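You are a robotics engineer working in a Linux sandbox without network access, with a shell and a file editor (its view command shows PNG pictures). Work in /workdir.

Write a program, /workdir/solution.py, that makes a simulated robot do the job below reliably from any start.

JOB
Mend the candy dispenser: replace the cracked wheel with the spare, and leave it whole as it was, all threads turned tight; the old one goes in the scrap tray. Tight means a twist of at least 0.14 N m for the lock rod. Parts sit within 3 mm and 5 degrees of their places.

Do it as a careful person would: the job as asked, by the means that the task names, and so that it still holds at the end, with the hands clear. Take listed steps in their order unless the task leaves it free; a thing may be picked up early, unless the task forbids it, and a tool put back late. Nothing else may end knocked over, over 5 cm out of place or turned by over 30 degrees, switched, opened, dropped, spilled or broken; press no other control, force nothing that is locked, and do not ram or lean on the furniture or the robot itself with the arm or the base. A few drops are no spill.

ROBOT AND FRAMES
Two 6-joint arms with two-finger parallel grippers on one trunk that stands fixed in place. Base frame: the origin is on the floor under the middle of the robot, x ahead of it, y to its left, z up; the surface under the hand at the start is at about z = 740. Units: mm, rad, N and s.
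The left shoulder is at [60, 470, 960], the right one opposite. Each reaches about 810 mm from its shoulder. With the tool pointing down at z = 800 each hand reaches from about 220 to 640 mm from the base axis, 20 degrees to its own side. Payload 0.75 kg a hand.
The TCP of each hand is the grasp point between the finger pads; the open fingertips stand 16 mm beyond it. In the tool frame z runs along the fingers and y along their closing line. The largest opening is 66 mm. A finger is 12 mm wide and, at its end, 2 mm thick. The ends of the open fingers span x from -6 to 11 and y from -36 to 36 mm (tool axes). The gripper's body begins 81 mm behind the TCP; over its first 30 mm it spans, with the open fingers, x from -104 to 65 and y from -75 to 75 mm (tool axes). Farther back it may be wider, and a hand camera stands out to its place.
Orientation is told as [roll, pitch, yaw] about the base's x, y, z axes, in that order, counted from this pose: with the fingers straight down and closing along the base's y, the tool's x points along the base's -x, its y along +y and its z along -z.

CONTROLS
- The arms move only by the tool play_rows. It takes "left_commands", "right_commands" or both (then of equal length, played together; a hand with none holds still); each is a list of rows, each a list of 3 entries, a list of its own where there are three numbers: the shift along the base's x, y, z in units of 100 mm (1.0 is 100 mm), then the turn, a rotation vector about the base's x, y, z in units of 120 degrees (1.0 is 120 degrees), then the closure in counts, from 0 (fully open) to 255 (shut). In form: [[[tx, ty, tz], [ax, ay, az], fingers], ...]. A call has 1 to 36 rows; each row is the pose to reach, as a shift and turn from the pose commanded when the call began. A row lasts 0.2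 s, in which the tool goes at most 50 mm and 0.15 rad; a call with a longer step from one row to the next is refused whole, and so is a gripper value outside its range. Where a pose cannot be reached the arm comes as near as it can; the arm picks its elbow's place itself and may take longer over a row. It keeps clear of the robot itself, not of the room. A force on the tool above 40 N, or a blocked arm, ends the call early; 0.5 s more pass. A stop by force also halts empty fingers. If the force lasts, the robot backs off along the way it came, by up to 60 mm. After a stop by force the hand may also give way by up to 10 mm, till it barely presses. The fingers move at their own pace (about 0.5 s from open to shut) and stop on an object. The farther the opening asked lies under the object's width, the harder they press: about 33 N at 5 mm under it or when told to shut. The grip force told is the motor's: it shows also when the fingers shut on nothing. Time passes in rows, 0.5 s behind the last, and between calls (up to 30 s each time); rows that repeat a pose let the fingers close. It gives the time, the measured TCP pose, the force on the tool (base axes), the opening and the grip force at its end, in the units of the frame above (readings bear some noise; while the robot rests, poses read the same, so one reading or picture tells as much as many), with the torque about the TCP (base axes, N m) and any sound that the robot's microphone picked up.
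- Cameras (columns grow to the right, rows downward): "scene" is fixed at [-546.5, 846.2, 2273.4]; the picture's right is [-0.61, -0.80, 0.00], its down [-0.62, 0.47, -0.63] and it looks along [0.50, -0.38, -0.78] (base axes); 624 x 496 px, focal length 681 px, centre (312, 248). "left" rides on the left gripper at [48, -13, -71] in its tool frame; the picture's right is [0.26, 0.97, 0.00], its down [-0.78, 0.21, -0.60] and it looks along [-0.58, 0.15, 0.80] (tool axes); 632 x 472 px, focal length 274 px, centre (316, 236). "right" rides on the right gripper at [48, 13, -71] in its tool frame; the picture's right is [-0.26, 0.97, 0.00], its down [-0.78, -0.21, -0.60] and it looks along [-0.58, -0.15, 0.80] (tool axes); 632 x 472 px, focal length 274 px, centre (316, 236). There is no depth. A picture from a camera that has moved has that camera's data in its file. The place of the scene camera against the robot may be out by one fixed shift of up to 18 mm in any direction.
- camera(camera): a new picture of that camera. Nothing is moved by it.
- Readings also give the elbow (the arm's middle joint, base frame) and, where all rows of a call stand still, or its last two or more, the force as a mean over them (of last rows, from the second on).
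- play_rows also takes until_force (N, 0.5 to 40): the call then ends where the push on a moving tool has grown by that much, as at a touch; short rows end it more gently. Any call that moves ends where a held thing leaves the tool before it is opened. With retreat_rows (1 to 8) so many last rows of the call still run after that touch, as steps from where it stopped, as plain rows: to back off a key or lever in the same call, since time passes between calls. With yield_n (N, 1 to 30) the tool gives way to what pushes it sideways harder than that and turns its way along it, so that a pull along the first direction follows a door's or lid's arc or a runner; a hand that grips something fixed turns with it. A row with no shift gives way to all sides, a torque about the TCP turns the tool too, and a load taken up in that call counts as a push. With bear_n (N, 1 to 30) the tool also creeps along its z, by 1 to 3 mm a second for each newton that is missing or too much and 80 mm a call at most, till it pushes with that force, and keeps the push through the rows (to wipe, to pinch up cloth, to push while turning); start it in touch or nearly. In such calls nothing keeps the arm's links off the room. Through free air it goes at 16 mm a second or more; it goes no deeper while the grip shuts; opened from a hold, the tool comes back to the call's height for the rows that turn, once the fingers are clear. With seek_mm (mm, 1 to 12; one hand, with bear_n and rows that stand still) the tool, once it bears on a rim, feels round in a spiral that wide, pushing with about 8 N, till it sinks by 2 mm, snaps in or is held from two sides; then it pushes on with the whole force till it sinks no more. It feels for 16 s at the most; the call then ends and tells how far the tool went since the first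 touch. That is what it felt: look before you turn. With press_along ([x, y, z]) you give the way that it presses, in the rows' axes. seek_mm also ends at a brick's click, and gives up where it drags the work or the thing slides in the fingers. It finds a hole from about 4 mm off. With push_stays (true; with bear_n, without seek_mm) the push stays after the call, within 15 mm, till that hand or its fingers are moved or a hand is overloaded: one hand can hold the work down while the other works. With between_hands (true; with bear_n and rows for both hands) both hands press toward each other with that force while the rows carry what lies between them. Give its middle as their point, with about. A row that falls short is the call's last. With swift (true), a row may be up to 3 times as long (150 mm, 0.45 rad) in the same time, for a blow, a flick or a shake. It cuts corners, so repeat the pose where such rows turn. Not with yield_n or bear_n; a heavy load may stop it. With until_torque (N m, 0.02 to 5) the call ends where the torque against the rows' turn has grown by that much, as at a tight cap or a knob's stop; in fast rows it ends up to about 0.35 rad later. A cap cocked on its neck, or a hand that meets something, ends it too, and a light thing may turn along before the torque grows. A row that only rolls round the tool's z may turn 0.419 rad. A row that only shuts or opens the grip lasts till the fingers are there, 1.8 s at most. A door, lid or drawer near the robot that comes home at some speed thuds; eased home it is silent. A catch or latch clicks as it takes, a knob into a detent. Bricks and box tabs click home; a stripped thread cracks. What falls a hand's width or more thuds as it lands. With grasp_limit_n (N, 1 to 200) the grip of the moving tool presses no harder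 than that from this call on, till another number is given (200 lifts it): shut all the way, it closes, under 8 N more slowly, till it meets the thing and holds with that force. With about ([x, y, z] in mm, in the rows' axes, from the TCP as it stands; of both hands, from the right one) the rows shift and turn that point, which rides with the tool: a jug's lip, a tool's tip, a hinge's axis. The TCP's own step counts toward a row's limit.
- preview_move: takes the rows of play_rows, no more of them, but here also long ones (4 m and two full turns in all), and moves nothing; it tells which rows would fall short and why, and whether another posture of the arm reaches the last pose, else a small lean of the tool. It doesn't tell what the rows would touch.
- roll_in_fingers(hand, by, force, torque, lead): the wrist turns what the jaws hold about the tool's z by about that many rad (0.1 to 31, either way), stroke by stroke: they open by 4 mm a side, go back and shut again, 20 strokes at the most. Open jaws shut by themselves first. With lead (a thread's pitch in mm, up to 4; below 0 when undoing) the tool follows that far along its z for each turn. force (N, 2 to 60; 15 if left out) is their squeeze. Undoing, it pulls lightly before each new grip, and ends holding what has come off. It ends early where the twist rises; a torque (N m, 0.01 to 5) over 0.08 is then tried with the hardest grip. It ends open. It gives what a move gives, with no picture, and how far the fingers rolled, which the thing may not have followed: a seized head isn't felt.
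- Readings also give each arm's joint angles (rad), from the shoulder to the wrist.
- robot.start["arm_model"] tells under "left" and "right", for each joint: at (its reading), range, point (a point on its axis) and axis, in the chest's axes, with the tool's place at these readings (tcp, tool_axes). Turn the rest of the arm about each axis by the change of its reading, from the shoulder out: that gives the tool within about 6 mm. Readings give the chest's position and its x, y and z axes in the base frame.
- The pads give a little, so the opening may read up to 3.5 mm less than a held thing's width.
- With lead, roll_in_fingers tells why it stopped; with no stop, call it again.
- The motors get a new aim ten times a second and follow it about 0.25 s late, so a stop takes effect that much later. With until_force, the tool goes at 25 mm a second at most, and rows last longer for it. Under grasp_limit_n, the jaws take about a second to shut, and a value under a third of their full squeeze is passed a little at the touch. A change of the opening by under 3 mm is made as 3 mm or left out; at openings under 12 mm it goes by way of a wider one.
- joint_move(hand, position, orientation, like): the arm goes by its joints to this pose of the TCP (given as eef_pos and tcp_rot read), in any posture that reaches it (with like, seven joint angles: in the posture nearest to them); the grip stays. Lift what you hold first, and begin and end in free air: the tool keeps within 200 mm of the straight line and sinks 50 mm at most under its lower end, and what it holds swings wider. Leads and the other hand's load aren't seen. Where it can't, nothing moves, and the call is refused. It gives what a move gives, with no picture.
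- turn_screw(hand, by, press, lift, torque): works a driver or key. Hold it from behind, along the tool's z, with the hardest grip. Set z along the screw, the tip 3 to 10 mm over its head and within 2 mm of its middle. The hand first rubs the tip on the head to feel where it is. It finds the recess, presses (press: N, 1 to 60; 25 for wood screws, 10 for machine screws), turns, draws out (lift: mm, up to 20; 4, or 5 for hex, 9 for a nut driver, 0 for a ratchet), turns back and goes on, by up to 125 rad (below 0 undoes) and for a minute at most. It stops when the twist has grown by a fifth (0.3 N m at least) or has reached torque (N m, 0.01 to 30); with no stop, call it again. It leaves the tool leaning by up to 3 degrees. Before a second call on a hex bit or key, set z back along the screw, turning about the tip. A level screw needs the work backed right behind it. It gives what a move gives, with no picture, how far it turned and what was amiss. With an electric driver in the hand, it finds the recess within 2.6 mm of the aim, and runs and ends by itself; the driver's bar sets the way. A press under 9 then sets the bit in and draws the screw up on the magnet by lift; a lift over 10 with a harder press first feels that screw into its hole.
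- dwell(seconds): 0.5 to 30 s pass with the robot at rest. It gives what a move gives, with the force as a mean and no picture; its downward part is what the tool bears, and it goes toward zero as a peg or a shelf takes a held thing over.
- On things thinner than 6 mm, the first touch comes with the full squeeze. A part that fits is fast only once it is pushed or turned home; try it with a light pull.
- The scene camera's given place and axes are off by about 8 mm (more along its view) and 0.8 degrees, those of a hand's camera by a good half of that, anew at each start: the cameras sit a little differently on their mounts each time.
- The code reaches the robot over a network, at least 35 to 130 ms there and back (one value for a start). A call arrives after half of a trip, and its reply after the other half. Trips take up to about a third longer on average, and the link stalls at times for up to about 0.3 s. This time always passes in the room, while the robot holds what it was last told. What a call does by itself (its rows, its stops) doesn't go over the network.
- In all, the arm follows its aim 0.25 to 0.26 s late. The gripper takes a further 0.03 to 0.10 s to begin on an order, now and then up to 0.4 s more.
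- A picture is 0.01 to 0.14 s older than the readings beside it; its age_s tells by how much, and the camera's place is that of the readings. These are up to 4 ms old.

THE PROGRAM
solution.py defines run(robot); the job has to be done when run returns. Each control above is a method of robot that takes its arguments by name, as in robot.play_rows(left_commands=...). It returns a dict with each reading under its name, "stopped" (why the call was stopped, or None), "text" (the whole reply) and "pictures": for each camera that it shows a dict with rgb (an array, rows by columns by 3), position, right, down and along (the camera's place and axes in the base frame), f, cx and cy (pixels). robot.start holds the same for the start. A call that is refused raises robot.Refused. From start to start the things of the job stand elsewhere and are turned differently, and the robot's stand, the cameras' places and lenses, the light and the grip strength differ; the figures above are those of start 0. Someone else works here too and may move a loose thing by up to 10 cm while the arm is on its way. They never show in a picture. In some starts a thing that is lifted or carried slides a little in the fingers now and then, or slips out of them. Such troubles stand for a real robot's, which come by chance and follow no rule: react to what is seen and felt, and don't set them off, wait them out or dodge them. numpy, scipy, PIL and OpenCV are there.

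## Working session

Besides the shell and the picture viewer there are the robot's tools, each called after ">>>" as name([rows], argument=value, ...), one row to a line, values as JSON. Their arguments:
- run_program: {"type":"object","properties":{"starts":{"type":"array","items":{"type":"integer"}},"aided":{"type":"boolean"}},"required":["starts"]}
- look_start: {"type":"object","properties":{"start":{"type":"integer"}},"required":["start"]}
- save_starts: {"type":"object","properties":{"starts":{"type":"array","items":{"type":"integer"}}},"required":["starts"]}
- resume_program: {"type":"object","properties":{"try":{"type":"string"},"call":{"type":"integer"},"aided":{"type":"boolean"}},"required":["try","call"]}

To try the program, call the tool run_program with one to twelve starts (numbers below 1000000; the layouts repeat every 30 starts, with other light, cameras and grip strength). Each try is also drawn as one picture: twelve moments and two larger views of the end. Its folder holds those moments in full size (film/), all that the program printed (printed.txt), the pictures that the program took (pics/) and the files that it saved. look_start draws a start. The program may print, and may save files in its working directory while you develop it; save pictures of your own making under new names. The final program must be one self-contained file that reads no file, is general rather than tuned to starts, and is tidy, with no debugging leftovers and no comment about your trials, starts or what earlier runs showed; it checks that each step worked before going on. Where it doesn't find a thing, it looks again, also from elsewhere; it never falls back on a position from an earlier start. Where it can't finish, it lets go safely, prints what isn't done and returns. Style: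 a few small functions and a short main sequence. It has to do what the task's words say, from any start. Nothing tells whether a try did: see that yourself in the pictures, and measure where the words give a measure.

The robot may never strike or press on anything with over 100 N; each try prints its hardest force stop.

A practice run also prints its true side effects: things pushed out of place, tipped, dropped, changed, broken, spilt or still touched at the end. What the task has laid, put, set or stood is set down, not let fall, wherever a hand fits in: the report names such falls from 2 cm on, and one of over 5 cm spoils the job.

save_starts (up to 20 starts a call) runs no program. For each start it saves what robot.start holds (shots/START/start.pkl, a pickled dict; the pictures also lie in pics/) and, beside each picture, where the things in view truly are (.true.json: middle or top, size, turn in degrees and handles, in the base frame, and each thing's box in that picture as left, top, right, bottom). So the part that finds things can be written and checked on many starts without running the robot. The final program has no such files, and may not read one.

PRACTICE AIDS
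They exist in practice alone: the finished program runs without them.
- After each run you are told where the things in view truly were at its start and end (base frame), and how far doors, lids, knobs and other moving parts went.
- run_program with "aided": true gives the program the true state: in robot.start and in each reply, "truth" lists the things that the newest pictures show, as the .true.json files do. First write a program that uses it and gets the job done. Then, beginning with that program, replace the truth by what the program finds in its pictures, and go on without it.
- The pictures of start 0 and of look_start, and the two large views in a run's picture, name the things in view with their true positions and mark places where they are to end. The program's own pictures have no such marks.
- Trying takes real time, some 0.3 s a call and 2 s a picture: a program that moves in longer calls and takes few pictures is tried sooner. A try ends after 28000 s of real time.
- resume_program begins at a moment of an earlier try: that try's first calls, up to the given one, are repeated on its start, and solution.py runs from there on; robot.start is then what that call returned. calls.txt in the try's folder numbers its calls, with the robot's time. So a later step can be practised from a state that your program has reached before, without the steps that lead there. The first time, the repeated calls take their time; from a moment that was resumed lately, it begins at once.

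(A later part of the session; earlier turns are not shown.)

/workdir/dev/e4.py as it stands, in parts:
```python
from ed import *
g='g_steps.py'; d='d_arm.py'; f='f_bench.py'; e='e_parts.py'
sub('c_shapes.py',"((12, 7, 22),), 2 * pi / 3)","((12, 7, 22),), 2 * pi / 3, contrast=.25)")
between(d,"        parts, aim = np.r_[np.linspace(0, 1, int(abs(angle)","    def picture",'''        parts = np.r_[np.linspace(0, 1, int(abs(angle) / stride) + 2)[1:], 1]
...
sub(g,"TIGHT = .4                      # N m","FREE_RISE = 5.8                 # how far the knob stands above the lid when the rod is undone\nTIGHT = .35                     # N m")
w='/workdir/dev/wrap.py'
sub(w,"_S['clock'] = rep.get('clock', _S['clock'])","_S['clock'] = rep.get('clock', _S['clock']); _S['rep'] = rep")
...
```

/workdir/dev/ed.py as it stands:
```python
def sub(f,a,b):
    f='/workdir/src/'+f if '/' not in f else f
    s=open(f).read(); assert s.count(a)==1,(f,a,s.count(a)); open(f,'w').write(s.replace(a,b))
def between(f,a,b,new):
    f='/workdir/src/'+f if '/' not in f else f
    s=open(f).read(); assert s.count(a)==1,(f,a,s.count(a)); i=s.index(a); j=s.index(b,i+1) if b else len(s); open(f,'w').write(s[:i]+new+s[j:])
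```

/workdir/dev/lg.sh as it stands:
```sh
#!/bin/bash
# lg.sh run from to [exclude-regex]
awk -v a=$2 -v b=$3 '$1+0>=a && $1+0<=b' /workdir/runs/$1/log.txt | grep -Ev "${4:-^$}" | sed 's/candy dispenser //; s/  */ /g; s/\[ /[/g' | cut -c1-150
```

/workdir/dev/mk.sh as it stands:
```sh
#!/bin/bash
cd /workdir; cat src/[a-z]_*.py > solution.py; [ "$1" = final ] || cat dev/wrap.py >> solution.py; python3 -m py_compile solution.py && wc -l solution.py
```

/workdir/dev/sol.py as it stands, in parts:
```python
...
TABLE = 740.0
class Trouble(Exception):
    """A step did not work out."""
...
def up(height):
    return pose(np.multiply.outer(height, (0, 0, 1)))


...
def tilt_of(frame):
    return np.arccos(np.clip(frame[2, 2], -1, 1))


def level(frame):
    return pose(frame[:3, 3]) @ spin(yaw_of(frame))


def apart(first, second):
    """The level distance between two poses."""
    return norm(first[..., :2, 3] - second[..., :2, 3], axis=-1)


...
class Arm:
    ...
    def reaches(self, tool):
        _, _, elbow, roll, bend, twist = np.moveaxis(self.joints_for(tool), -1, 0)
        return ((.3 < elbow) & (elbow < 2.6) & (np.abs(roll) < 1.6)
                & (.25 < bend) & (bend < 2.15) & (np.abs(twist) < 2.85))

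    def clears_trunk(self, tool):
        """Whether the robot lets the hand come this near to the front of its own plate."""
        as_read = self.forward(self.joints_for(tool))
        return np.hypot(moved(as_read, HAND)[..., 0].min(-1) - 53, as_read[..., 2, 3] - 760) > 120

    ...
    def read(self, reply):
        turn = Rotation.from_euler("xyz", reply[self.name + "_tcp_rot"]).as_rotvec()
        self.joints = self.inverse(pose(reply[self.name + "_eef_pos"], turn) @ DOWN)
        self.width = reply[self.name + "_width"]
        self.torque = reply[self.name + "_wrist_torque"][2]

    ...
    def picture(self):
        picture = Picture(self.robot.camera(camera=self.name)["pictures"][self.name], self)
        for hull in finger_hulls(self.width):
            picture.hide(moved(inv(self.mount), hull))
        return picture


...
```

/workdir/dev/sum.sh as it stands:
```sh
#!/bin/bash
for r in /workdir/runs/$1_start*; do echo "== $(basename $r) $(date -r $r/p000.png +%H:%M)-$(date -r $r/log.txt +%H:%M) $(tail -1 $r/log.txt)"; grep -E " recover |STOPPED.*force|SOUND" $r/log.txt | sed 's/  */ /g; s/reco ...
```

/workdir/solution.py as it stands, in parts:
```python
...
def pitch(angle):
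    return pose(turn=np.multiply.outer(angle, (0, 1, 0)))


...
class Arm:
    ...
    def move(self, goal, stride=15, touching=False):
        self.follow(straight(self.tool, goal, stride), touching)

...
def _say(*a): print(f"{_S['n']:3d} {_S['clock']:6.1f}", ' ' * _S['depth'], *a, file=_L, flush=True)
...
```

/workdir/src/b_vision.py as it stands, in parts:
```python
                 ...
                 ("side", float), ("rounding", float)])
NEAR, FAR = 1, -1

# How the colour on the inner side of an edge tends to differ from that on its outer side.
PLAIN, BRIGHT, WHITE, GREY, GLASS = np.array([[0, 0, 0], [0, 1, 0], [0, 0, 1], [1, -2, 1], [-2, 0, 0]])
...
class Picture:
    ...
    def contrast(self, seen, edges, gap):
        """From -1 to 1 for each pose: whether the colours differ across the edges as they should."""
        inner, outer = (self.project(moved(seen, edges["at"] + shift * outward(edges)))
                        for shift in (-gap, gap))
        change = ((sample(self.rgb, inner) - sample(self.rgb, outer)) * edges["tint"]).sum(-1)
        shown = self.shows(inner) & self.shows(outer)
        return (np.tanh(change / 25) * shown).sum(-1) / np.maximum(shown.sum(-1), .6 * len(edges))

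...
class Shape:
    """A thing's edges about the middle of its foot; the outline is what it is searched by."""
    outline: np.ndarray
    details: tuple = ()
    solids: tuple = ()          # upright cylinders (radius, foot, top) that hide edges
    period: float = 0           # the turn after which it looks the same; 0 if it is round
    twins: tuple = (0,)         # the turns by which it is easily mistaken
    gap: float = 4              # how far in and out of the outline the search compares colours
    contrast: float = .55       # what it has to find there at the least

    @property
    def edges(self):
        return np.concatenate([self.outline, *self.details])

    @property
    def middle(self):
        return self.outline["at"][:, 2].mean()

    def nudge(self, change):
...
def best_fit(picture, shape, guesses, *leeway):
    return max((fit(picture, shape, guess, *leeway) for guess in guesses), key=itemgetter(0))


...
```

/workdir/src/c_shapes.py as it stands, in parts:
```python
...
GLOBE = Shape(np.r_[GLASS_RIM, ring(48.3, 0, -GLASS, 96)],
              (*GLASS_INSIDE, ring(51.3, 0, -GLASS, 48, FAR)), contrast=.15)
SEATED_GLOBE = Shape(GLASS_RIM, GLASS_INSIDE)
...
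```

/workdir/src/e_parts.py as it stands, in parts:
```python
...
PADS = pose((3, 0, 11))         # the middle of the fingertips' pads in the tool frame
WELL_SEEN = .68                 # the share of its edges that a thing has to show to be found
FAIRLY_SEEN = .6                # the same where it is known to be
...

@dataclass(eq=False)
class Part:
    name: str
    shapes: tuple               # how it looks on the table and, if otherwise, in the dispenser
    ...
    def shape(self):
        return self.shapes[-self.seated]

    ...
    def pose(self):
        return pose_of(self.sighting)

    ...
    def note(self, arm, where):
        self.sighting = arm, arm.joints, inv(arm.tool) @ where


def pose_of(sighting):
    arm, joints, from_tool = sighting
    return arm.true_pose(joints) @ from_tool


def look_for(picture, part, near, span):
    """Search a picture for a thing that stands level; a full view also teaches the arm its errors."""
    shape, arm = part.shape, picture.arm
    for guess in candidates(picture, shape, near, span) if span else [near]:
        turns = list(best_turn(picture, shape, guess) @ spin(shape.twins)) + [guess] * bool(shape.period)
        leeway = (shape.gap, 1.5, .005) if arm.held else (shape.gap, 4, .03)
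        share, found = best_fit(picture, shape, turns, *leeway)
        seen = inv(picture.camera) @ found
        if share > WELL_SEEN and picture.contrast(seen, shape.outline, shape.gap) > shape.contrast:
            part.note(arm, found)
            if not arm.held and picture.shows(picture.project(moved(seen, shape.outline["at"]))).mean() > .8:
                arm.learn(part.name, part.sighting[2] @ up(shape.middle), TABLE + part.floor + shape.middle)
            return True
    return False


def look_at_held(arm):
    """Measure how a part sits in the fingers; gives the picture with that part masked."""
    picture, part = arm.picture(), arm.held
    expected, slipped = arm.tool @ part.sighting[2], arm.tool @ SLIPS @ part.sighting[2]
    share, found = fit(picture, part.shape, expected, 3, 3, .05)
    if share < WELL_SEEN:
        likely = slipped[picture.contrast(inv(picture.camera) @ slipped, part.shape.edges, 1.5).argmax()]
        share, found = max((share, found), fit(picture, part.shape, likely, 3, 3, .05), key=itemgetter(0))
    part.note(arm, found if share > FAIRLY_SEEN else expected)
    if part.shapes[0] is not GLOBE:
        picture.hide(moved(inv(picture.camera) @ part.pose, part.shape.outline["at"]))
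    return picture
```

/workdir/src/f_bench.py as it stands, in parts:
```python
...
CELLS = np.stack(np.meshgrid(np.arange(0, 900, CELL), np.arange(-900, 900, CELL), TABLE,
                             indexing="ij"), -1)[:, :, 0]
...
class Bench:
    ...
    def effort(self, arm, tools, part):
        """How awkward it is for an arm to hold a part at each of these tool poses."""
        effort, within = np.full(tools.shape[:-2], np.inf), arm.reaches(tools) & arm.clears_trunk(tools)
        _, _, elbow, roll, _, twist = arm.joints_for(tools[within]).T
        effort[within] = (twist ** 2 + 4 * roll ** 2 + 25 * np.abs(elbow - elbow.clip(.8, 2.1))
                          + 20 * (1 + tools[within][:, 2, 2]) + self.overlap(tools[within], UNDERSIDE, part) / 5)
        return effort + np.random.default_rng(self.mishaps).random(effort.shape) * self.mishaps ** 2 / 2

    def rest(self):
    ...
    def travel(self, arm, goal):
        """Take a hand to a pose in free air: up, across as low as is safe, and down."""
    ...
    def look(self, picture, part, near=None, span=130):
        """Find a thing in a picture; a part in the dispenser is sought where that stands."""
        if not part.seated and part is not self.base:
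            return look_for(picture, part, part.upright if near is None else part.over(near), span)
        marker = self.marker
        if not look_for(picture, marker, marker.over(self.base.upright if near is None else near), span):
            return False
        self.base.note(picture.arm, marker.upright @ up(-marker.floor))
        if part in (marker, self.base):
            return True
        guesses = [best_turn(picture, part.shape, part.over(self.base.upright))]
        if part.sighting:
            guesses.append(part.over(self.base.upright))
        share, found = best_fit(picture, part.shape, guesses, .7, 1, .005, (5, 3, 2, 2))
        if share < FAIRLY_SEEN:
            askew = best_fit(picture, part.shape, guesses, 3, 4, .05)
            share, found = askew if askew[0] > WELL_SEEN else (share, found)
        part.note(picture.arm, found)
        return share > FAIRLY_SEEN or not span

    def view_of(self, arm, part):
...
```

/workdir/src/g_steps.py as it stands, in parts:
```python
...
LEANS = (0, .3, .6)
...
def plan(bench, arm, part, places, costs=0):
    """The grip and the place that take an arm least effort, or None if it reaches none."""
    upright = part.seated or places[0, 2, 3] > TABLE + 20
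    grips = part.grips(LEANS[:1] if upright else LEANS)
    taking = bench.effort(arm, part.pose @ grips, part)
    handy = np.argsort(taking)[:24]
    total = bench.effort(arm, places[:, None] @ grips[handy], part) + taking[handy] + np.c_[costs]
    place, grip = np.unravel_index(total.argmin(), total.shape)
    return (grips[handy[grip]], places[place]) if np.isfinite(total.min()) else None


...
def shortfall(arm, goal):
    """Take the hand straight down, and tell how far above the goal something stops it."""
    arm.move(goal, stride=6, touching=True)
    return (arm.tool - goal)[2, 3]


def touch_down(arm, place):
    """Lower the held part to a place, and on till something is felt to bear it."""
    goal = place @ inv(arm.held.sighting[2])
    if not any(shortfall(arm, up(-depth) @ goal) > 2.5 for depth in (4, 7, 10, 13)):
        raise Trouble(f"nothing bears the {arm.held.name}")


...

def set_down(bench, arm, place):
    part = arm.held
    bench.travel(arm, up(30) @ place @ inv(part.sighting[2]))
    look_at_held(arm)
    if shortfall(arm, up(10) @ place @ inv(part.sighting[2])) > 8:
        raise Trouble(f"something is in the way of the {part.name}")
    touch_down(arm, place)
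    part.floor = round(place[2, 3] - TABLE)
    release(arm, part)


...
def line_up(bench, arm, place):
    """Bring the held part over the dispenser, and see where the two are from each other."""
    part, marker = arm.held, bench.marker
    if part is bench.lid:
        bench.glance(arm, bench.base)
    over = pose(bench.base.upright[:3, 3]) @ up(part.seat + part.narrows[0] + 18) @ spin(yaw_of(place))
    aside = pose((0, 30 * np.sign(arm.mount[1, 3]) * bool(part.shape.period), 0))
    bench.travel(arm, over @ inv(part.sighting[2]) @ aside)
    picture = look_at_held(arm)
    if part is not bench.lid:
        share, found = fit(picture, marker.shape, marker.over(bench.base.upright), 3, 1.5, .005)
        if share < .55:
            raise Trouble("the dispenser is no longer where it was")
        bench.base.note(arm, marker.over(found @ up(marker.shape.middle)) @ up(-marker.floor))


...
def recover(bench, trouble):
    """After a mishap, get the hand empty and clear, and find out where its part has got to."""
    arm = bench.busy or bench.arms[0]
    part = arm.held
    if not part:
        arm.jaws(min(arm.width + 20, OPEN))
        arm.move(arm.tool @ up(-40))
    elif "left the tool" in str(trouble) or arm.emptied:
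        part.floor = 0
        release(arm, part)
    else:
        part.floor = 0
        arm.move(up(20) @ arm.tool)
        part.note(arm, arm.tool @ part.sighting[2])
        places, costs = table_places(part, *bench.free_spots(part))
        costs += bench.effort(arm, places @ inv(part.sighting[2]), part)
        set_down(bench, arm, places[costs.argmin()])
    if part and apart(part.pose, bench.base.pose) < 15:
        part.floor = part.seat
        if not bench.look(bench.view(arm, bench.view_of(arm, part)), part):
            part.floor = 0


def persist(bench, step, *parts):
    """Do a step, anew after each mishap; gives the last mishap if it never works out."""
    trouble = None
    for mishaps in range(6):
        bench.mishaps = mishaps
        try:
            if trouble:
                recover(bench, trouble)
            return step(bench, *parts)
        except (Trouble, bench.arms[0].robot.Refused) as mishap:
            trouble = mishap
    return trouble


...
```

```bash
cd /workdir; python3 - <<'EOF'
import glob,re,os,numpy as np
n=0
for d in sorted(glob.glob('runs/03[1-9]_start*')+glob.glob('runs/041_start*')):
    if not os.path.exists(d+'/log.txt'): continue
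    n+=1
    L=open(d+'/log.txt').read().splitlines(); out=[]; grip=None
    for i,l in enumerate(L):
        m=re.search(r'jaws 0 [\d.]+ \[(.*?)\]',l)
        if m: grip=np.array(m[1].split(),float); t0=float(l.split()[1])
        m=re.search(r' pick +\w+ (\w+)',l)
        if m: part=m[1]
        if ' recover ' in l and ('left the tool' in l or 'slipped' in l):
            for k in L[i:]:
                m=re.search(r'jaws [\d.]+ [\d.]+ \[(.*?)\]',k)
                if m: p=np.array(m[1].split(),float)-grip; out.append(f'{part} dz{p[2]:.0f} dxy{np.hypot(*p[:2]):.0f}'); break
    if out: print(os.path.basename(d),'; '.join(out))
print(n)
EOF
```

```text
032_start8 cracked dz71 dxy164
033_start16 cracked dz84 dxy5
039_start10 cracked dz67 dxy3
039_start15 lid dz77 dxy1
039_start16 globe dz118 dxy0
039_start4 cracked dz45 dxy197
039_start8 brush dz89 dxy1
041_start25 cracked dz68 dxy1
61
```

```bash
cd /workdir; grep -h "jaws 0 " runs/039_start*/log.txt runs/041_start*/log.txt | awk '{print $5}' | sort -n | uniq -c | awk '{printf "%s:%s ", $2,$1}'; echo; grep -h "jaws 56.7 " runs/039_start*/log.txt runs/041_start*/log.txt | awk '{print $5}' | sort -n | uniq -c | awk '{printf "%s:%s ", $2,$1}'; echo;  grep -h "jaws 41.3 " runs/039_start*/log.txt runs/041_start*/log.txt | awk '{print $5}' | sort -n | uniq -c | awk '{printf "%s:%s ", $2,$1}'; echo; grep -h "jaws 23.2 " runs/039_start*/log.txt runs/041_start*/log.txt | awk '{print $5}' | sort -n | uniq -c | awk '{printf "%s:%s ", $2,$1}'
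```

```text
1.9:8 2.0:4 2.1:7 2.2:5 2.3:2 2.5:2 2.6:3 2.7:2 2.9:2 3.0:2 3.1:2 3.2:3 3.3:1 3.4:3 21.2:4 21.3:19 21.4:10 21.5:4 21.8:4 21.9:2 22.0:12 22.1:6 22.3:1 22.4:2 22.5:4 22.6:11 22.7:11 22.8:19 22.9:9 23.0:11 30.2:2 30.3:11 30.4:86 30.5:90 30.6:108 30.7:49 30.8:19 36.0:5 36.1:2 36.2:2 36.3:7 36.4:2 36.5:3 36.6:3 36.7:2 36.8:5 36.9:8 37.0:7 37.1:8 37.2:2 
56.1:2 56.2:6 56.3:3 56.4:4 56.5:4 56.6:13 56.7:3 56.8:12 56.9:5 57.0:30 57.1:11 57.2:6 57.3:2 57.4:2 
40.6:1 40.8:9 40.9:34 41.0:51 41.1:17 41.2:8 41.3:14 41.4:31 41.5:21 41.6:11 41.7:13 41.8:32 41.9:5 42.0:11 
22.8:6 22.9:4 23.0:20 23.1:12 23.2:18 23.3:4 23.4:7 23.5:7 23.6:4 23.7:3 23.8:5 23.9:1 24.0:1 
```

```bash
cd /workdir; cat > /tmp/e1.py <<'EOF'
import sys; sys.path.insert(0,'/workdir/dev')
from ed import *
sub('b_vision.py','''    contrast: float = .55       # what it has to find there at the least
''','''    contrast: float = .55       # what it has to find there at the least
    share: float = WELL_SEEN    # and how many of its edges
''')
sub('b_vision.py','''NEAR, FAR = 1, -1
''','''NEAR, FAR = 1, -1
WELL_SEEN, FAIRLY_SEEN, DIMLY_SEEN = .68, .6, .53      # the share of its edges that a thing shows
''')
sub('c_shapes.py','contrast=.15)','contrast=.15, share=FAIRLY_SEEN)')
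between('e_parts.py','WELL_SEEN = .68 ','\n\n@dataclass(eq','''SLIPS = PADS @ np.array([pose((0, 0, slide), (.04 * x, .04 * y, 0)) for slide, x, y in
                         product(range(0, 15, 3), range(-7, 8), range(-19, 20))]) @ inv(PADS)
''')
sub('e_parts.py','''        if share > WELL_SEEN and picture.contrast(''','''        needed = DIMLY_SEEN if apart(found, near) < 10 else shape.share
        if share > needed and picture.contrast(''')
sub('f_bench.py','''        if share < FAIRLY_SEEN:
            askew = best_fit(picture, part.shape, guesses, 3, 4, .05)
            share, found = askew if askew[0] > WELL_SEEN else (share, found)
        part.note(picture.arm, found)
        return share > FAIRLY_SEEN or not span
''','''        if share < WELL_SEEN:
            askew = best_fit(picture, part.shape, guesses, 3, 4, .05)
            share, found = askew if askew[0] > max(share + .1, FAIRLY_SEEN) else (share, found)
        part.note(picture.arm, found)
        return share > DIMLY_SEEN or not span
''')
sub('f_bench.py','''        effort, within = np.full(tools.shape[:-2], np.inf), arm.reaches(tools) & arm.clears_trunk(tools)
''','''        effort = np.full(tools.shape[:-2], np.inf)
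        within = arm.reaches(tools) & arm.clears_trunk(tools) & (tools[..., 2, 2] < -.75)
''')
sub('f_bench.py','''        return effort + np.random.default_rng(self.mishaps).random(effort.shape) * self.mishaps ** 2 / 2
''','''        whim = np.random.default_rng(self.mishaps).random(effort.shape)
        return effort + whim * min(self.mishaps ** 2 / 2, 8)
''')
sub('g_steps.py','''    upright = part.seated or places[0, 2, 3] > TABLE + 20
    grips = part.grips(LEANS[:1] if upright else LEANS)
''','''    cramped = part.seated or places[0, 2, 3] > TABLE + 20
    grips = part.grips(LEANS[:2] if part is bench.lid else LEANS[:1] if cramped else LEANS)
''')
between('g_steps.py','def set_down(','    touch_down(arm, place)\n    part.floor = round','''def set_down(bench, arm, place, anyhow=False):
    """Stand the held part on a place; if it hangs too much askew for that, the place rights it."""
    part = arm.held
    bench.travel(arm, up(30) @ place @ inv(part.sighting[2]))
    look_at_held(arm)
    goal = place @ inv(part.sighting[2])
    if np.isinf(bench.effort(arm, goal[None], part)):
        part.note(arm, level(part.pose))
    elif shortfall(arm, up(10) @ goal) > 8 and not anyhow:
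        bench.others[norm(CELLS - place[:3, 3], axis=-1) < part.radius] = 25
        raise Trouble(f"something is in the way of the {part.name}")
''')
sub('g_steps.py','''        part.note(arm, arm.tool @ part.sighting[2])
        places, costs''','''        part.note(arm, level(arm.tool @ part.sighting[2]))
        places, costs''')
sub('g_steps.py','set_down(bench, arm, places[costs.argmin()])','set_down(bench, arm, places[costs.argmin()], anyhow=True)')
sub('g_steps.py','for mishaps in range(6):','for mishaps in range(10):')
sub('g_steps.py','''    picture = look_at_held(arm)
    if part is not bench.lid:
''','''    picture = look_at_held(arm)
    if tilt_of(part.pose) > .2:
        raise Trouble(f"the {part.name} hangs askew")
    if part is not bench.lid:
''')
EOF
cat dev/ed.py; python3 /tmp/e1.py; sed -n 1,10p src/e_parts.py; grep -n -A20 "^def set_down" src/g_steps.py; cat dev/dry.py
```

```text
def sub(f,a,b):
    f='/workdir/src/'+f if '/' not in f else f
    s=open(f).read(); assert s.count(a)==1,(f,a,s.count(a)); open(f,'w').write(s.replace(a,b))
def between(f,a,b,new):
    f='/workdir/src/'+f if '/' not in f else f
    s=open(f).read(); assert s.count(a)==1,(f,a,s.count(a)); i=s.index(a); j=s.index(b,i+1) if b else len(s); open(f,'w').write(s[:i]+new+s[j:])
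# ---------------------------------------------------------------- the things on the table

PADS = pose((3, 0, 11))         # the middle of the fingertips' pads in the tool frame
SLIPS = PADS @ np.array([pose((0, 0, slide), (.04 * x, .04 * y, 0)) for slide, x, y in
                         product(range(0, 15, 3), range(-7, 8), range(-19, 20))]) @ inv(PADS)


@dataclass(eq=False)
class Part:
    name: str
108:def set_down(bench, arm, place, anyhow=False):
109-    """Stand the held part on a place; if it hangs too much askew for that, the place rights it."""
110-    part = arm.held
111-    bench.travel(arm, up(30) @ place @ inv(part.sighting[2]))
112-    look_at_held(arm)
113-    goal = place @ inv(part.sighting[2])
114-    if np.isinf(bench.effort(arm, goal[None], part)):
115-        part.note(arm, level(part.pose))
116-    elif shortfall(arm, up(10) @ goal) > 8 and not anyhow:
117-        bench.others[norm(CELLS - place[:3, 3], axis=-1) < part.radius] = 25
118-        raise Trouble(f"something is in the way of the {part.name}")
119-    touch_down(arm, place)
120-    part.floor = round(place[2, 3] - TABLE)
121-    release(arm, part)
122-
123-
124-def set_aside(bench, part, arm=None, taker=None):
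125-    arm = arm or bench.worker
126-    bench.locate(arm, part)
127-    places = handover_places(bench, arm, part, taker) if taker else parking_places(bench, arm, part)
128-    way = plan(bench, arm, part, *places)
# planning dry run on all layouts with true places
from off import *
import time
class R:
    def __init__(s,n): s.start=pickle.load(open(f'/workdir/shots/{n}/start.pkl','rb'))
    def joint_move(s,**k): return s.start
import json,glob
for n in range(30):
    b=Bench(R(n)); T={}
    for f in glob.glob(f'/workdir/shots/{n}/pics/*.true.json'):
        j=json.load(open(f))
        for t in (j if isinstance(j,list) else j.get('things',j.get('truth'))):
            if 'centre' in t: T[t['name']]=t
    L,Rr=b.arms
    if not all(k in T for k in ('scrap tray','spare','candy dispenser lid')): print(n,'unseen'); continue
    for p,k in ((b.base,'candy dispenser lid'),(b.spare,'spare'),(b.tray,'scrap tray'),(b.cracked,'candy dispenser lid')):
        p.note(L,pose((*T[k]['centre'][:2],TABLE+p.floor))@spin(radians(T[k]['yaw'])))
    b.cracked.first_seen=b.spare.first_seen=b.cracked.sighting
    for p in (b.lid,b.globe,b.disc): p.floor=0
    b.others[CELLS[...,0]<160]=100; b.worker=b.nearest_arm(b.base,b.tray); t=time.time()
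    ta=b.nearest_arm(b.tray,b.base)
    w=plan(b,L,b.cracked,*handover_places(b,L,b.cracked,ta)); out=f'{n} {b.worker.name} {ta.name} crack->{w[1][:2,3]}'
    b.cracked.floor=0; b.cracked.note(L,w[1]); out+=' tray '+str(bool(plan(b,ta,b.cracked,b.tray.upright@up(4)@spin(np.radians(np.arange(0,360,15)))))); b.cracked.sighting=None
    places=seat_of(b,b.spare)@spin(np.arange(3)*2*pi/3); w=plan(b,L,b.spare,places); out+=f' spare {b.spare.pose[:2,3]} {bool(w)}'
    if not w:
        g=b.spare.pose@b.spare.grips(LEANS); giver=min(b.arms,key=lambda a:b.effort(a,g,b.spare).min())
        w=plan(b,giver,b.spare,*handover_places(b,giver,b.spare,L)); b.spare.note(L,w[1]); out+=f' {giver.name}->{w[1][:2,3]} {bool(plan(b,L,b.spare,places))}'
    print(out,f'{time.time()-t:.1f}s')
```

```bash
cd /workdir; cat > /tmp/e2.py <<'EOF'
import sys; sys.path.insert(0,'/workdir/dev')
from ed import *
sub('e_parts.py','''        self.sighting = arm, arm.joints, inv(arm.tool) @ where
''','''        self.sighting = arm, arm.joints, inv(arm.tool) @ where

    def take_as_level(self, arm):
        """Reckon that it hangs straight from a hand's fingers, however it may have slid in them."""
        pivot = up(self.hold[2])
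        self.note(arm, level(arm.tool @ self.sighting[2] @ pivot) @ inv(pivot))
''')
sub('g_steps.py','part.note(arm, level(part.pose))','part.take_as_level(arm)')
sub('g_steps.py','part.note(arm, level(arm.tool @ part.sighting[2]))','part.take_as_level(arm)')
EOF
python3 /tmp/e2.py; grep -n "level(" src/*; cat > dev/exp_tilt.py <<'EOF'

# ==== EXPERIMENT: take table parts with a tilt that the program does not know of
_pick0, _tilted = pick, set()
def pick(bench, arm, part, grip):
    a = {"cracked wheel": .55, "spare wheel": -.45, "brush disc": .5}.get(part.name)
    if not a or part.seated or part.name in _tilted: return _pick0(bench, arm, part, grip)
    for b in (a, -a):
        g = grip @ PADS @ pitch(b) @ inv(PADS)
        if bench.effort(arm, (part.pose @ g)[None], part)[0] < 25: break
    else: return _pick0(bench, arm, part, grip)
    _pick0(bench, arm, part, g); _tilted.add(part.name); _say('INJECTED TILT', b)
    part.sighting = arm, arm.joints, inv(grip)
    arm.move(up(30) @ arm.tool)
EOF
dev/mk.sh; cat dev/exp_tilt.py >> solution.py; python3 -m pyflakes solution.py | head; cd dev; python3 dry.py | cut -c1-150 | tail -8
```

```text
src/a_head.py:62:def level(frame):
src/e_parts.py:55:    def take_as_level(self, arm):
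src/e_parts.py:58:        self.note(arm, level(arm.tool @ self.sighting[2] @ pivot) @ inv(pivot))
src/g_steps.py:115:        part.take_as_level(arm)
src/g_steps.py:249:        part.take_as_level(arm)
1350 solution.py
22 left right crack->[280.   0.] tray True spare [439.  -5.] False left->[320.  20.] True 0.5s
23 left right crack->[260.   0.] tray True spare [304. -87.] False right->[260. -20.] True 0.2s
24 left right crack->[380. -20.] tray True spare [289. -15.] True 0.1s
25 unseen
26 unseen
27 left right crack->[320. -60.] tray True spare [ 226. -101.] True 0.1s
28 unseen
29 left right crack->[240. 160.] tray True spare [ 339. -205.] False right->[280. 140.] True 0.3s
python3.13: No module named pyflakes
```

>>> run_program(starts=[1,2,29,24,0,3], aided=true)

```text
start 1: the program ran to its end; ended at 843 s after 423 calls; force stops 0; side effects: none; picture: runs/042_start1/film.png
truly, at the start (base frame, mm): candy dispenser base middle [477.0, 149.0, 802.0], turned -81.0 degrees; spare middle [289.0, -22.0, 751.0], turned 43.0 degrees; brush disc middle [487.0, 150.0, 843.0], turned -81.0 degrees; candy dispenser globe middle [487.0, 150.0, 876.0], turned -81.0 degrees; candy dispenser lid middle [487.0, 150.0, 926.0], turned -81.0 degrees; lock rod middle [487.0, 150.0, 908.0], turned -81.0 degrees; scrap tray top [565.0, -246.0, 744.0], turned -99.0 degrees
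truly, at the end (base frame, mm): candy dispenser base middle [482.0, 154.0, 802.0], turned -87.0 degrees; brush disc middle [493.0, 155.0, 843.0], turned -88.0 degrees; candy dispenser globe middle [493.0, 155.0, 876.0], turned -84.0 degrees; candy dispenser lid middle [493.0, 156.0, 926.0], turned -88.0 degrees; lock rod middle [493.0, 155.0, 908.0], turned 14.0 degrees; cracked wheel middle [567.0, -246.0, 755.0], turned -144.0 degrees; scrap tray top [565.0, -246.0, 744.0], turned -99.0 degrees

start 2: the program ran to its end; ended at 1004 s after 507 calls; force stops 1, the hardest at 48 N; side effects: none; picture: runs/042_start2/film.png
truly, at the start (base frame, mm): candy dispenser base middle [410.0, 57.0, 802.0], turned -113.0 degrees; spare middle [365.0, -155.0, 751.0], turned -28.0 degrees; brush disc middle [420.0, 53.0, 843.0], turned -113.0 degrees; candy dispenser globe middle [420.0, 53.0, 876.0], turned -113.0 degrees; candy dispenser lid middle [420.0, 53.0, 926.0], turned -113.0 degrees; lock rod middle [420.0, 53.0, 908.0], turned -113.0 degrees; cracked wheel middle [420.0, 53.0, 821.0], turned -113.0 degrees; scrap tray top [457.0, -329.0, 744.0], turned -125.0 degrees; leaflet middle [684.0, 213.0, 873.0], turned -107.0 degrees; scrap tray middle [457.0, -329.0, 753.0], turned -125.0 degrees
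truly, at the end (base frame, mm): candy dispenser base middle [415.0, 60.0, 802.0], turned -116.0 degrees; brush disc middle [425.0, 55.0, 843.0], turned -116.0 degrees; candy dispenser globe middle [424.0, 54.0, 876.0], turned -116.0 degrees; candy dispenser lid middle [425.0, 55.0, 926.0], turned -116.0 degrees; lock rod middle [424.0, 55.0, 908.0], turned 144.0 degrees; cracked wheel middle [457.0, -320.0, 755.0], turned 176.0 degrees; scrap tray top [457.0, -328.0, 744.0], turned -125.0 degrees; scrap tray middle [457.0, -328.0, 753.0], turned -125.0 degrees

start 29: the program ran to its end; ended at 567 s after 248 calls; force stops 0; side effects: sm brush is still touched; picture: runs/042_start29/film.png
truly, at the start (base frame, mm): candy dispenser base middle [327.0, 3.0, 802.0], turned -82.0 degrees; spare middle [339.0, -205.0, 751.0], turned -59.0 degrees; brush disc middle [337.0, 4.0, 843.0], turned -82.0 degrees; candy dispenser globe middle [337.0, 4.0, 876.0], turned -82.0 degrees; candy dispenser lid middle [337.0, 4.0, 926.0], turned -82.0 degrees; lock rod middle [337.0, 4.0, 908.0], turned -82.0 degrees; cracked wheel middle [337.0, 4.0, 821.0], turned -82.0 degrees; scrap tray top [525.0, -209.0, 744.0], turned -56.0 degrees; scrap tray middle [525.0, -209.0, 753.0], turned -56.0 degrees; leaflet middle [603.0, 190.0, 873.0], turned -102.0 degrees
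truly, at the end (base frame, mm): candy dispenser base middle [330.0, 6.0, 802.0], turned -76.0 degrees; spare middle [341.0, 8.0, 821.0], turned -75.0 degrees; brush disc middle [512.0, 523.0, 897.0], turned -15.0 degrees; candy dispenser globe middle [356.0, 465.0, 782.0], turned -77.0 degrees; candy dispenser lid middle [379.0, 267.0, 754.0], turned -49.0 degrees; lock rod middle [379.0, 267.0, 790.0], turned -49.0 degrees; cracked wheel middle [523.0, -203.0, 755.0], turned 19.0 degrees; scrap tray top [525.0, -209.0, 744.0], turned -56.0 degrees; leaflet middle [603.0, 190.0, 873.0], turned -102.0 degrees
Stopped, as the left hand does not get there. Not done: put back the brush disc, put back the globe, put back the lid, tighten the lock rod

start 24: the program ran to its end; ended at 533 s after 246 calls; force stops 0; side effects: sm brush is still touched; picture: runs/042_start24/film.png
truly, at the start (base frame, mm): candy dispenser base middle [379.0, 158.0, 802.0], turned -110.0 degrees; spare middle [289.0, -15.0, 751.0], turned 146.0 degrees; brush disc middle [389.0, 154.0, 843.0], turned -110.0 degrees; candy dispenser globe middle [389.0, 154.0, 876.0], turned -110.0 degrees; candy dispenser lid middle [389.0, 154.0, 926.0], turned -110.0 degrees; lock rod middle [389.0, 154.0, 908.0], turned -110.0 degrees; cracked wheel middle [389.0, 154.0, 821.0], turned -110.0 degrees; scrap tray top [489.0, -148.0, 744.0], turned -83.0 degrees; scrap tray middle [489.0, -148.0, 753.0], turned -83.0 degrees
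truly, at the end (base frame, mm): candy dispenser base middle [379.0, 158.0, 802.0], turned -110.0 degrees; spare middle [389.0, 154.0, 821.0], turned 130.0 degrees; brush disc middle [463.0, 582.0, 962.0], turned -49.0 degrees; candy dispenser globe middle [327.0, 458.0, 782.0], turned -76.0 degrees; candy dispenser lid middle [467.0, 340.0, 754.0], turned -80.0 degrees; lock rod middle [467.0, 341.0, 790.0], turned -84.0 degrees; cracked wheel middle [491.0, -150.0, 755.0], turned -130.0 degrees; scrap tray top [489.0, -148.0, 744.0], turned -83.0 degrees; leaflet middle [748.0, 345.0, 873.0], turned -70.0 degrees
Stopped, as the left hand does not get there. Not done: put back the brush disc, put back the globe, put back the lid, tighten the lock rod

start 0: the program ran to its end; ended at 392 s after 183 calls; force stops 0; side effects: none; picture: runs/042_start0/film.png
truly, at the start (base frame, mm): candy dispenser base middle [297.0, 203.0, 802.0], turned -29.0 degrees; spare middle [267.0, -77.0, 751.0], turned 164.0 degrees; brush disc middle [302.0, 212.0, 843.0], turned -29.0 degrees; candy dispenser globe middle [302.0, 212.0, 876.0], turned -29.0 degrees; candy dispenser lid middle [302.0, 212.0, 926.0], turned -29.0 degrees; lock rod middle [302.0, 212.0, 908.0], turned -29.0 degrees; cracked wheel middle [302.0, 212.0, 821.0], turned -29.0 degrees; scrap tray top [462.0, -177.0, 744.0], turned -106.0 degrees; leaflet middle [561.0, 453.0, 873.0], turned -74.0 degrees; scrap tray middle [462.0, -177.0, 753.0], turned -106.0 degrees
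truly, at the end (base frame, mm): candy dispenser base middle [297.0, 203.0, 802.0], turned -29.0 degrees; spare middle [267.0, -77.0, 751.0], turned 164.0 degrees; brush disc middle [302.0, 212.0, 843.0], turned -30.0 degrees; candy dispenser globe middle [345.0, 438.0, 790.0], turned 19.0 degrees; candy dispenser lid middle [356.0, 407.0, 754.0], turned 32.0 degrees; lock rod middle [355.0, 411.0, 790.0], turned 18.0 degrees; cracked wheel middle [302.0, 212.0, 821.0], turned -29.0 degrees; scrap tray top [462.0, -177.0, 744.0], turned -106.0 degrees; leaflet middle [561.0, 453.0, 873.0], turned -74.0 degrees
RuntimeError: too many surveys (dev limit)

start 3: the program ran to its end; ended at 552 s after 257 calls; force stops 0; side effects: none; picture: runs/042_start3/film.png
truly, at the start (base frame, mm): candy dispenser base middle [261.0, 113.0, 802.0], turned -143.0 degrees; spare middle [461.0, 97.0, 751.0], turned 143.0 degrees; brush disc middle [267.0, 105.0, 843.0], turned -143.0 degrees; candy dispenser globe middle [267.0, 105.0, 876.0], turned -143.0 degrees; candy dispenser lid middle [267.0, 105.0, 926.0], turned -143.0 degrees; lock rod middle [267.0, 105.0, 908.0], turned -143.0 degrees; cracked wheel middle [267.0, 105.0, 821.0], turned -143.0 degrees; scrap tray top [298.0, -206.0, 744.0], turned -79.0 degrees; scrap tray middle [298.0, -206.0, 753.0], turned -79.0 degrees; leaflet middle [721.0, 215.0, 873.0], turned -93.0 degrees
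truly, at the end (base frame, mm): candy dispenser base middle [261.0, 113.0, 802.0], turned -143.0 degrees; spare middle [267.0, 106.0, 821.0], turned 96.0 degrees; brush disc middle [521.0, 436.0, 749.0], turned -83.0 degrees; candy dispenser globe middle [342.0, 438.0, 782.0], turned -115.0 degrees; candy dispenser lid middle [401.0, 257.0, 754.0], turned -113.0 degrees; lock rod middle [400.0, 257.0, 790.0], turned -114.0 degrees; cracked wheel middle [293.0, -199.0, 755.0], turned 101.0 degrees; scrap tray top [298.0, -205.0, 744.0], turned -79.0 degrees; leaflet middle [721.0, 215.0, 873.0], turned -93.0 degrees; scrap tray middle [298.0, -205.0, 753.0], turned -79.0 degrees
Stopped, as the left hand does not get there. Not done: put back the brush disc, put back the globe, put back the lid, tighten the lock rod
```

```bash
cd /workdir; dev/sum.sh 042 8; grep -n INJECTED runs/042_start*/log.txt | tr -s ' ' | cut -c6-70 | tr '\n' ';'
```

```text
== 042_start0 09:43-09:56 183  392.0  END cpu 58.360635673000004
109 236.1  12 (left hand): the held thing left the tool; the commanded;177 379.0 the globe is no longer where it was ;
== 042_start1 09:43-10:12 423  843.2  END cpu 56.056614853
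158 361.7 the cracked wheel is no longer where it was ;
== 042_start2 09:43-10:19 507 1003.6  END cpu 57.871604083
245 561.5 the brush disc hangs askew ;251 578.6 STOPPED  8 (left hand): the force on the tool passed its lim;251 578.6  8 (left hand): the force on the tool passed its limit at 48;
== 042_start24 09:43-10:00 246  533.1  END cpu 47.762938938
180 418.9 the spare wheel hangs askew ;228 516.4 the left hand does not get there ;229 517.4 the left hand does not get there ;230 518.4 the left hand does not get there ;231 519.5 the left hand does not get there ;232 520.5 the left hand does not get there ;233 521.5 the left hand does not get there ;234 522.3 the left hand does not get there ;
== 042_start29 09:43-10:01 248  567.0  END cpu 46.189403593
230 548.5 the left hand does not get there ;231 549.7 the left hand does not get there ;232 550.7 the left hand does not get there ;233 551.7 the left hand does not get there ;234 552.7 the left hand does not get there ;235 553.9 the left hand does not get there ;236 554.9 the left hand does not get there ;237 555.9 the left hand does not get there ;
== 042_start3 09:43-10:01 257  551.7  END cpu 41.704116159
179 417.9 the spare wheel hangs askew ;220 506.7 the left hand does not get there ;222 509.1 the left hand does not get there ;224 511.5 the left hand does not get there ;226 514.0 the left hand does not get there ;228 516.4 the left hand does not get there ;230 518.8 the left hand does not get there ;232 521.2 the left hand does not get there ;
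042_start1/log.txt:499:227 508.4 INJECTED TILT -0.5;042_start2/log.txt:371:171 381.6 INJECTED TILT 0.55;042_start2/log.txt:429:194 445.1 INJECTED TILT 0.45;042_start2/log.txt:537:241 549.2 INJECTED TILT 0.5;042_start24/log.txt:389:177 410.4 INJECTED TILT -0.45;042_start24/log.txt:510:226 510.8 INJECTED TILT 0.5;042_start29/log.txt:429:185 443.5 INJECTED TILT 0.45;042_start29/log.txt:532:228 543.8 INJECTED TILT 0.5;042_start3/log.txt:397:176 409.2 INJECTED TILT -0.45;
```

```bash
cd /workdir; dev/lg.sh 042_start0 100 122 "plan|fit.*\(0\.[0-4]" | cut -c1-170 | head -60
```

```text
100 216.2 go 9 [343.1 400.4 872.6][0.3 0.5]y15.4 miss [-0.3 0.3 -0.4] F8
100 216.2 set_aside globe 
100 216.2 locate left globe 
101 221.5 go 20 [273.4 229.3 996.6][0. 0.1]y-48.2 miss [-0.6 0.2 0.6] F11
102 222.9 jaws 66.0 65.9 [273.3 229.5 996.6][0.1 0.2]y-48.3 F3
103 222.9 PIC 17 left [273.3 229.5 996.6][0.1 0.2]y-48.3 err [0.1 0. -0.8 2.9 -0.8] 1.2
103 222.9 fit DISC_BRIGHT (0.96 [291.2 210. 833.4][0.3 -0. ]y-29.4) d [0.6 -0.4 -0.6] c0.99
103 222.9 fit DISC_BRIGHT (0.96 [291.2 210. 833.4][0.3 -0. ]y-29.4) d [0.6 -0.4 -0.6] c0.99
103 222.9 fit SEATED_GLOBE (0.84 [290.8 210.4 833.5][-0.1 0.1]y0.0) d [-0.6 0.5 -0.5] c0.38
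103 222.9 pick left globe [22. 45.3 89.5][0. -0.]y-22.5 
104 227.2 go 10 [312.4 256. 952.5][0.1 -0.1]y-22.4 miss [-0.2 -0. -0.9] F5
105 227.2 PIC 18 left [312.4 256. 952.5][0.1 -0.1]y-22.4 err [0.1 0. -0.8 2.9 -0.8] 1.3
105 227.2 fit DISC_BRIGHT (0.99 [291.1 209.7 833.6][0.3 0.1]y-29.6) d [-0.3 -0.2 -0.4] c0.99
105 227.2 fit DISC_BRIGHT (0.99 [291.1 209.7 833.6][0.3 0.1]y-29.6) d [-0.3 -0.2 -0.4] c0.99
105 227.2 fit SEATED_GLOBE (0.89 [290.4 210.3 833.6][-0. 0.2]y0.0) d [-0.7 0.6 -0.4] c0.36
105 227.2 fit SEATED_GLOBE (0.89 [290.4 210.3 833.6][-0. 0.2]y0.0) d [-0.7 0.6 -0.4] c0.36
106 228.7 jaws 23.2 23.2 [312.7 255.7 952.5][0.1 -0.1]y-22.4 F7
107 231.1 go 6 [312.7 256.2 923.9][0.1 -0.1]y-22.3 miss [0.3 0.3 0.9] F6
108 232.5 TRUE brush disc [302. 212. 843. -30. 0.]
108 232.5 TRUE globe [301. 214. 877. -31. 0.]
108 232.5 jaws 0 2.1 [312.9 256. 923.7][0.2 -0.1]y-22.1 F5
108 232.5 set_down left [280. 620. 740.][0. 0.]y30.0 
109 236.1 STOPPED stopped in row 12 (left hand): the held thing left the tool; the commanded pose is now the measured one
109 236.1 TRUE globe [345. 438. 790. 19. 171.]
109 236.1 TRUE lid [356. 407. 754. 32. 0.]
109 236.1 TRUE lock rod [355. 411. 790. 18. 6.]
109 236.1 TROUBLE stopped in row 12 (left hand): the held thing left the tool; the commanded pose is now the measured one
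109 236.1 recover stopped in row 12 (left hand): the held thing left the tool; the commanded pose is now the measured one 
110 237.6 jaws 23.2 23.0 [355.9 341.6 974.2][0.5 -0. ]y-16.0 F7
111 239.8 go 5 [355.1 342.1 1003.8][0.2 0.2]y-16.0 miss [-0.5 0.5 -0.8] F8
111 239.8 set_aside globe 
111 239.8 locate left globe 
112 243.9 go 13 [316.9 306.3 900.6][-0.4 0.4]y-32.3 miss [-0.5 -0.4 -1.4] F5
114 246.1 jaws 66.0 65.7 [318.2 305.7 900.6][-0.1 0. ]y-32.4 F5
115 246.1 PIC 19 left [318.2 305.7 900.6][-0.1 0. ]y-32.4 err [0.1 0. -0.8 2.9 -0.8] 1.3
116 249.7 go 7 [329.3 322.9 926. ][0. -0.1]y-32.8 miss [0.3 0.3 0.5] F10
117 249.7 PIC 20 left [329.3 322.9 926. ][0. -0.1]y-32.8 err [0.1 0. -0.8 2.9 -0.8] 1.3
117 249.7 survey (globe) 
118 256.0 go 20 [229.8 469.3 1070.6][-0.2 0.1]y-0.3 miss [-0.2 -0.7 0.6] F10
119 258.6 go 7 [433.2 -399.5 1068.4][-0.5 0. ]y-0.6 miss [3.2 0.5 -1.6] F15
120 258.6 PIC 21 right [433.2 -399.5 1068.4][-0.5 0. ]y-0.6 err [0.1 -0.1 -1.8 1.1 -2.9] 1.3
121 263.9 go 14 [432.1 -159.8 1069.9][-0.2 -0.1]y-0.3 miss [2.1 0.2 -0.1] F22
122 263.9 PIC 22 right [432.1 -159.8 1069.9][-0.2 -0.1]y-0.3 err [0.1 -0.1 -1.8 1.1 -2.9] 1.3
```

```bash
cd /workdir; dev/lg.sh 042_start24 222 230 "plan|fit|TRUE|TROUBLE" | cut -c1-130 | head -24; grep -E "^ *(228|229)\b" runs/042_start24/calls.txt | cut -c1-300; echo; dev/lg.sh 042_start3 219 223 "plan|fit|TRUE|TROUBLE" | cut -c1-130 | head -20; echo; dev/lg.sh 042_start2 243 256 "plan|fit.*\(0\.[0-4]|TROUBLE" | cut -c1-130 | head -44;  dev/lg.sh 042_start1 156 158 "plan|TROUBLE" | cut -c1-130
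```

```text
222 505.4 go 14 [502.3 587.6 788.8][-26.6 -9.1]y18.5 miss [0. -0.8 -0.7] F5
223 505.4 PIC 47 left [502.3 587.6 788.8][-26.6 -9.1]y18.5 err [0.1 -1. 0. -2.7 -2.3] -0.4
224 507.0 jaws 41.3 41.0 [502.6 587.6 788.2][-26.6 -9.1]y18.2 F4
225 509.4 go 6 [487.7 583.5 761.1][-26.1 -8.8]y18.4 miss [-0. 0.4 -0.4] F16
226 510.8 jaws 0 21.3 [488.2 583.8 761.3][-26.1 -8.6]y18.3 F4
226 510.8 INJECTED TILT 0.5
227 512.8 go 4 [484.4 582.5 785.7][-27.4 -9. ]y18.4 miss [-3.8 -1.3 -5.6] F8
227 512.8 fetch -> [403.3 154.5 834. ][0. 0.]y-108.4
227 512.8 line_up left [403.3 154.5 834. ][0. 0.]y-108.4 
228 516.4 recover the left hand does not get there 
229 517.4 recover the left hand does not get there 
230 518.4 recover the left hand does not get there 
228 516.4 s play_rows
229 517.4 s play_rows

219 501.6 PIC 46 left [495.9 440.5 867.5][-0.3 0.1]y-4.1 err [0.1 -0.6 1. 0.6 2.1] -0.9
219 501.6 pick left brush disc [3. 7.3 19.2][-10.5 -25.4]y67.5 
220 506.7 recover the left hand does not get there 
221 508.1 jaws 66.0 65.7 [521.9 436.8 996.2][-25.2 6.5]y-13.8 F16
222 509.1 recover the left hand does not get there 
223 510.5 jaws 66.0 65.7 [522.9 436.6 989.8][-25.9 6.5]y-14.0 F11

243 559.1 TRUE brush disc [399. 33. 980. -115. 29.]
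244 561.5 TRUE brush disc [399. 33. 891. -115. 28.]
244 561.5 go 39 [394.5 30.9 903.7][-0.2 0.2]y-43.9 miss [-1.7 0.7 -0.3] F4
245 561.5 PIC 46 left [394.5 30.9 903.7][-0.2 0.2]y-43.9 err [-0.2 -0.1 -0.2 1.5 0.7] -0.4
245 561.5 fit DISC_GREY (0.95 [396.4 29.2 883.2][-19.6 18.7]y-114.0) d [-0.1 -0.9 0.3] c0.24
245 561.5 recover the brush disc hangs askew 
246 563.9 TRUE brush disc [399. 33. 912. -115. 29.]
246 563.9 go 4 [394.3 30.8 924.6][-0.2 0.1]y-43.9 miss [-0.2 -0. 0.9] F7
246 563.9 set_down left [340. 500. 740.][0. 0.]y-84.0 {'anyhow': True}
247 571.8 TRUE brush disc [345. 502. 786. -85. 28.]
248 573.2 TRUE brush disc [345. 501. 778. -85. 28.]
248 573.2 go 35 [342.5 500.9 790.1][-0.6 -0. ]y-14.0 miss [-0.1 1.6 -1.7] F4
249 573.2 PIC 47 left [342.5 500.9 790.1][-0.6 -0. ]y-14.0 err [-0.2 -0.1 -0.2 1.5 0.7] -0.4
249 573.2 fit DISC_GREY (0.93 [344.8 500.3 769.6][-26.1 6.6]y-84.0) d [0.3 0.3 -0.1] c0.90
250 576.5 TRUE brush disc [359. 501. 772. -85. 3.]
250 576.5 TRUE globe [518. 417. 782. -111. 0.]
250 576.5 go 8 [361.6 499.1 782.5][-23.3 7.6]y-15.6 miss [14.4 1.3 13.3] F30
251 578.6 STOPPED stopped in row 8 (left hand): the force on the tool passed its limit at 48 N (the readings are from after the st
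251 578.6 TRUE brush disc [365. 501. 768. -85. 5.]
251 578.6 TRUE globe [523. 416. 782. -111. 0.]
251 578.6 recover stopped in row 8 (left hand): the force on the tool passed its limit at 48 N (the readings are from after the st
252 580.6 TRUE brush disc [363. 501. 785. -85. 4.]
252 580.6 go 4 [365.3 498.4 795.6][-22.4 7.6]y-15.5 miss [-1.8 -0.1 -3.5] F8
252 580.6 set_down left [340. 540. 740.][0. 0.]y-53.8 {'anyhow': True}
253 584.9 TRUE brush disc [342. 540. 777. -54. 4.]
253 584.9 go 13 [344.5 541.2 787.8][-23.7 -5. ]y14.7 miss [-2.2 -0.2 -2. ] F5
254 585.7 TRUE brush disc [342. 539. 777. -54. 4.]
255 585.7 PIC 48 left [344.8 540.2 787.8][-23.7 -4.8]y15.0 err [-0.2 -0.1 -0.2 1.5 0.7] -0.4
255 585.7 fit DISC_GREY (0.95 [338.6 539.2 768.1][-3.2 -2. ]y-53.5) d [0.7 0.5 0. ] c0.86
256 588.2 TRUE brush disc [347. 539. 759. -55. 1.]
256 588.2 go 6 [350.1 540.6 769.8][-26.2 -6.2]y14.0 miss [2.8 -1.1 0.6] F9
156 357.4 PIC 27 right [284.5 76.8 873.3][0.4 0.8]y67.7 err [-0.2 0.1 -1.2 -0.6 -0.7] -0.7
156 357.4 fit WHEEL_BROWN (0.93 [305.9 127.3 744.2][-0.2 -0.7]y8.2) d [1.2 -0.7 4.2] c0.87
156 357.4 fit WHEEL_BROWN (0.66 [305.9 127.2 744.2][-0.2 -0.5]y87.4) d [1.2 -0.8 4.2] c0.86
156 357.4 fit WHEEL_BROWN (0.93 [305.9 127.3 744.2][-0.2 -0.7]y8.2) d [1.2 -0.7 4.2] c0.87
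156 357.4 pick right cracked wheel [-0.1 -0.4 26.4][6.5 15.6]y67.5 
157 361.7 TRUE cracked wheel [356. 100. 751. -111. 0.]
157 361.7 go 10 [302.9 113.9 794.1][3.9 16.5]y75.4 miss [-0.3 -2.7 -4.3] F6
158 361.7 PIC 28 right [302.9 113.9 794.1][3.9 16.5]y75.4 err [0.3 -0.1 -1.3 -0.6 -0.7] 1.2
158 361.7 recover the cracked wheel is no longer where it was 
```

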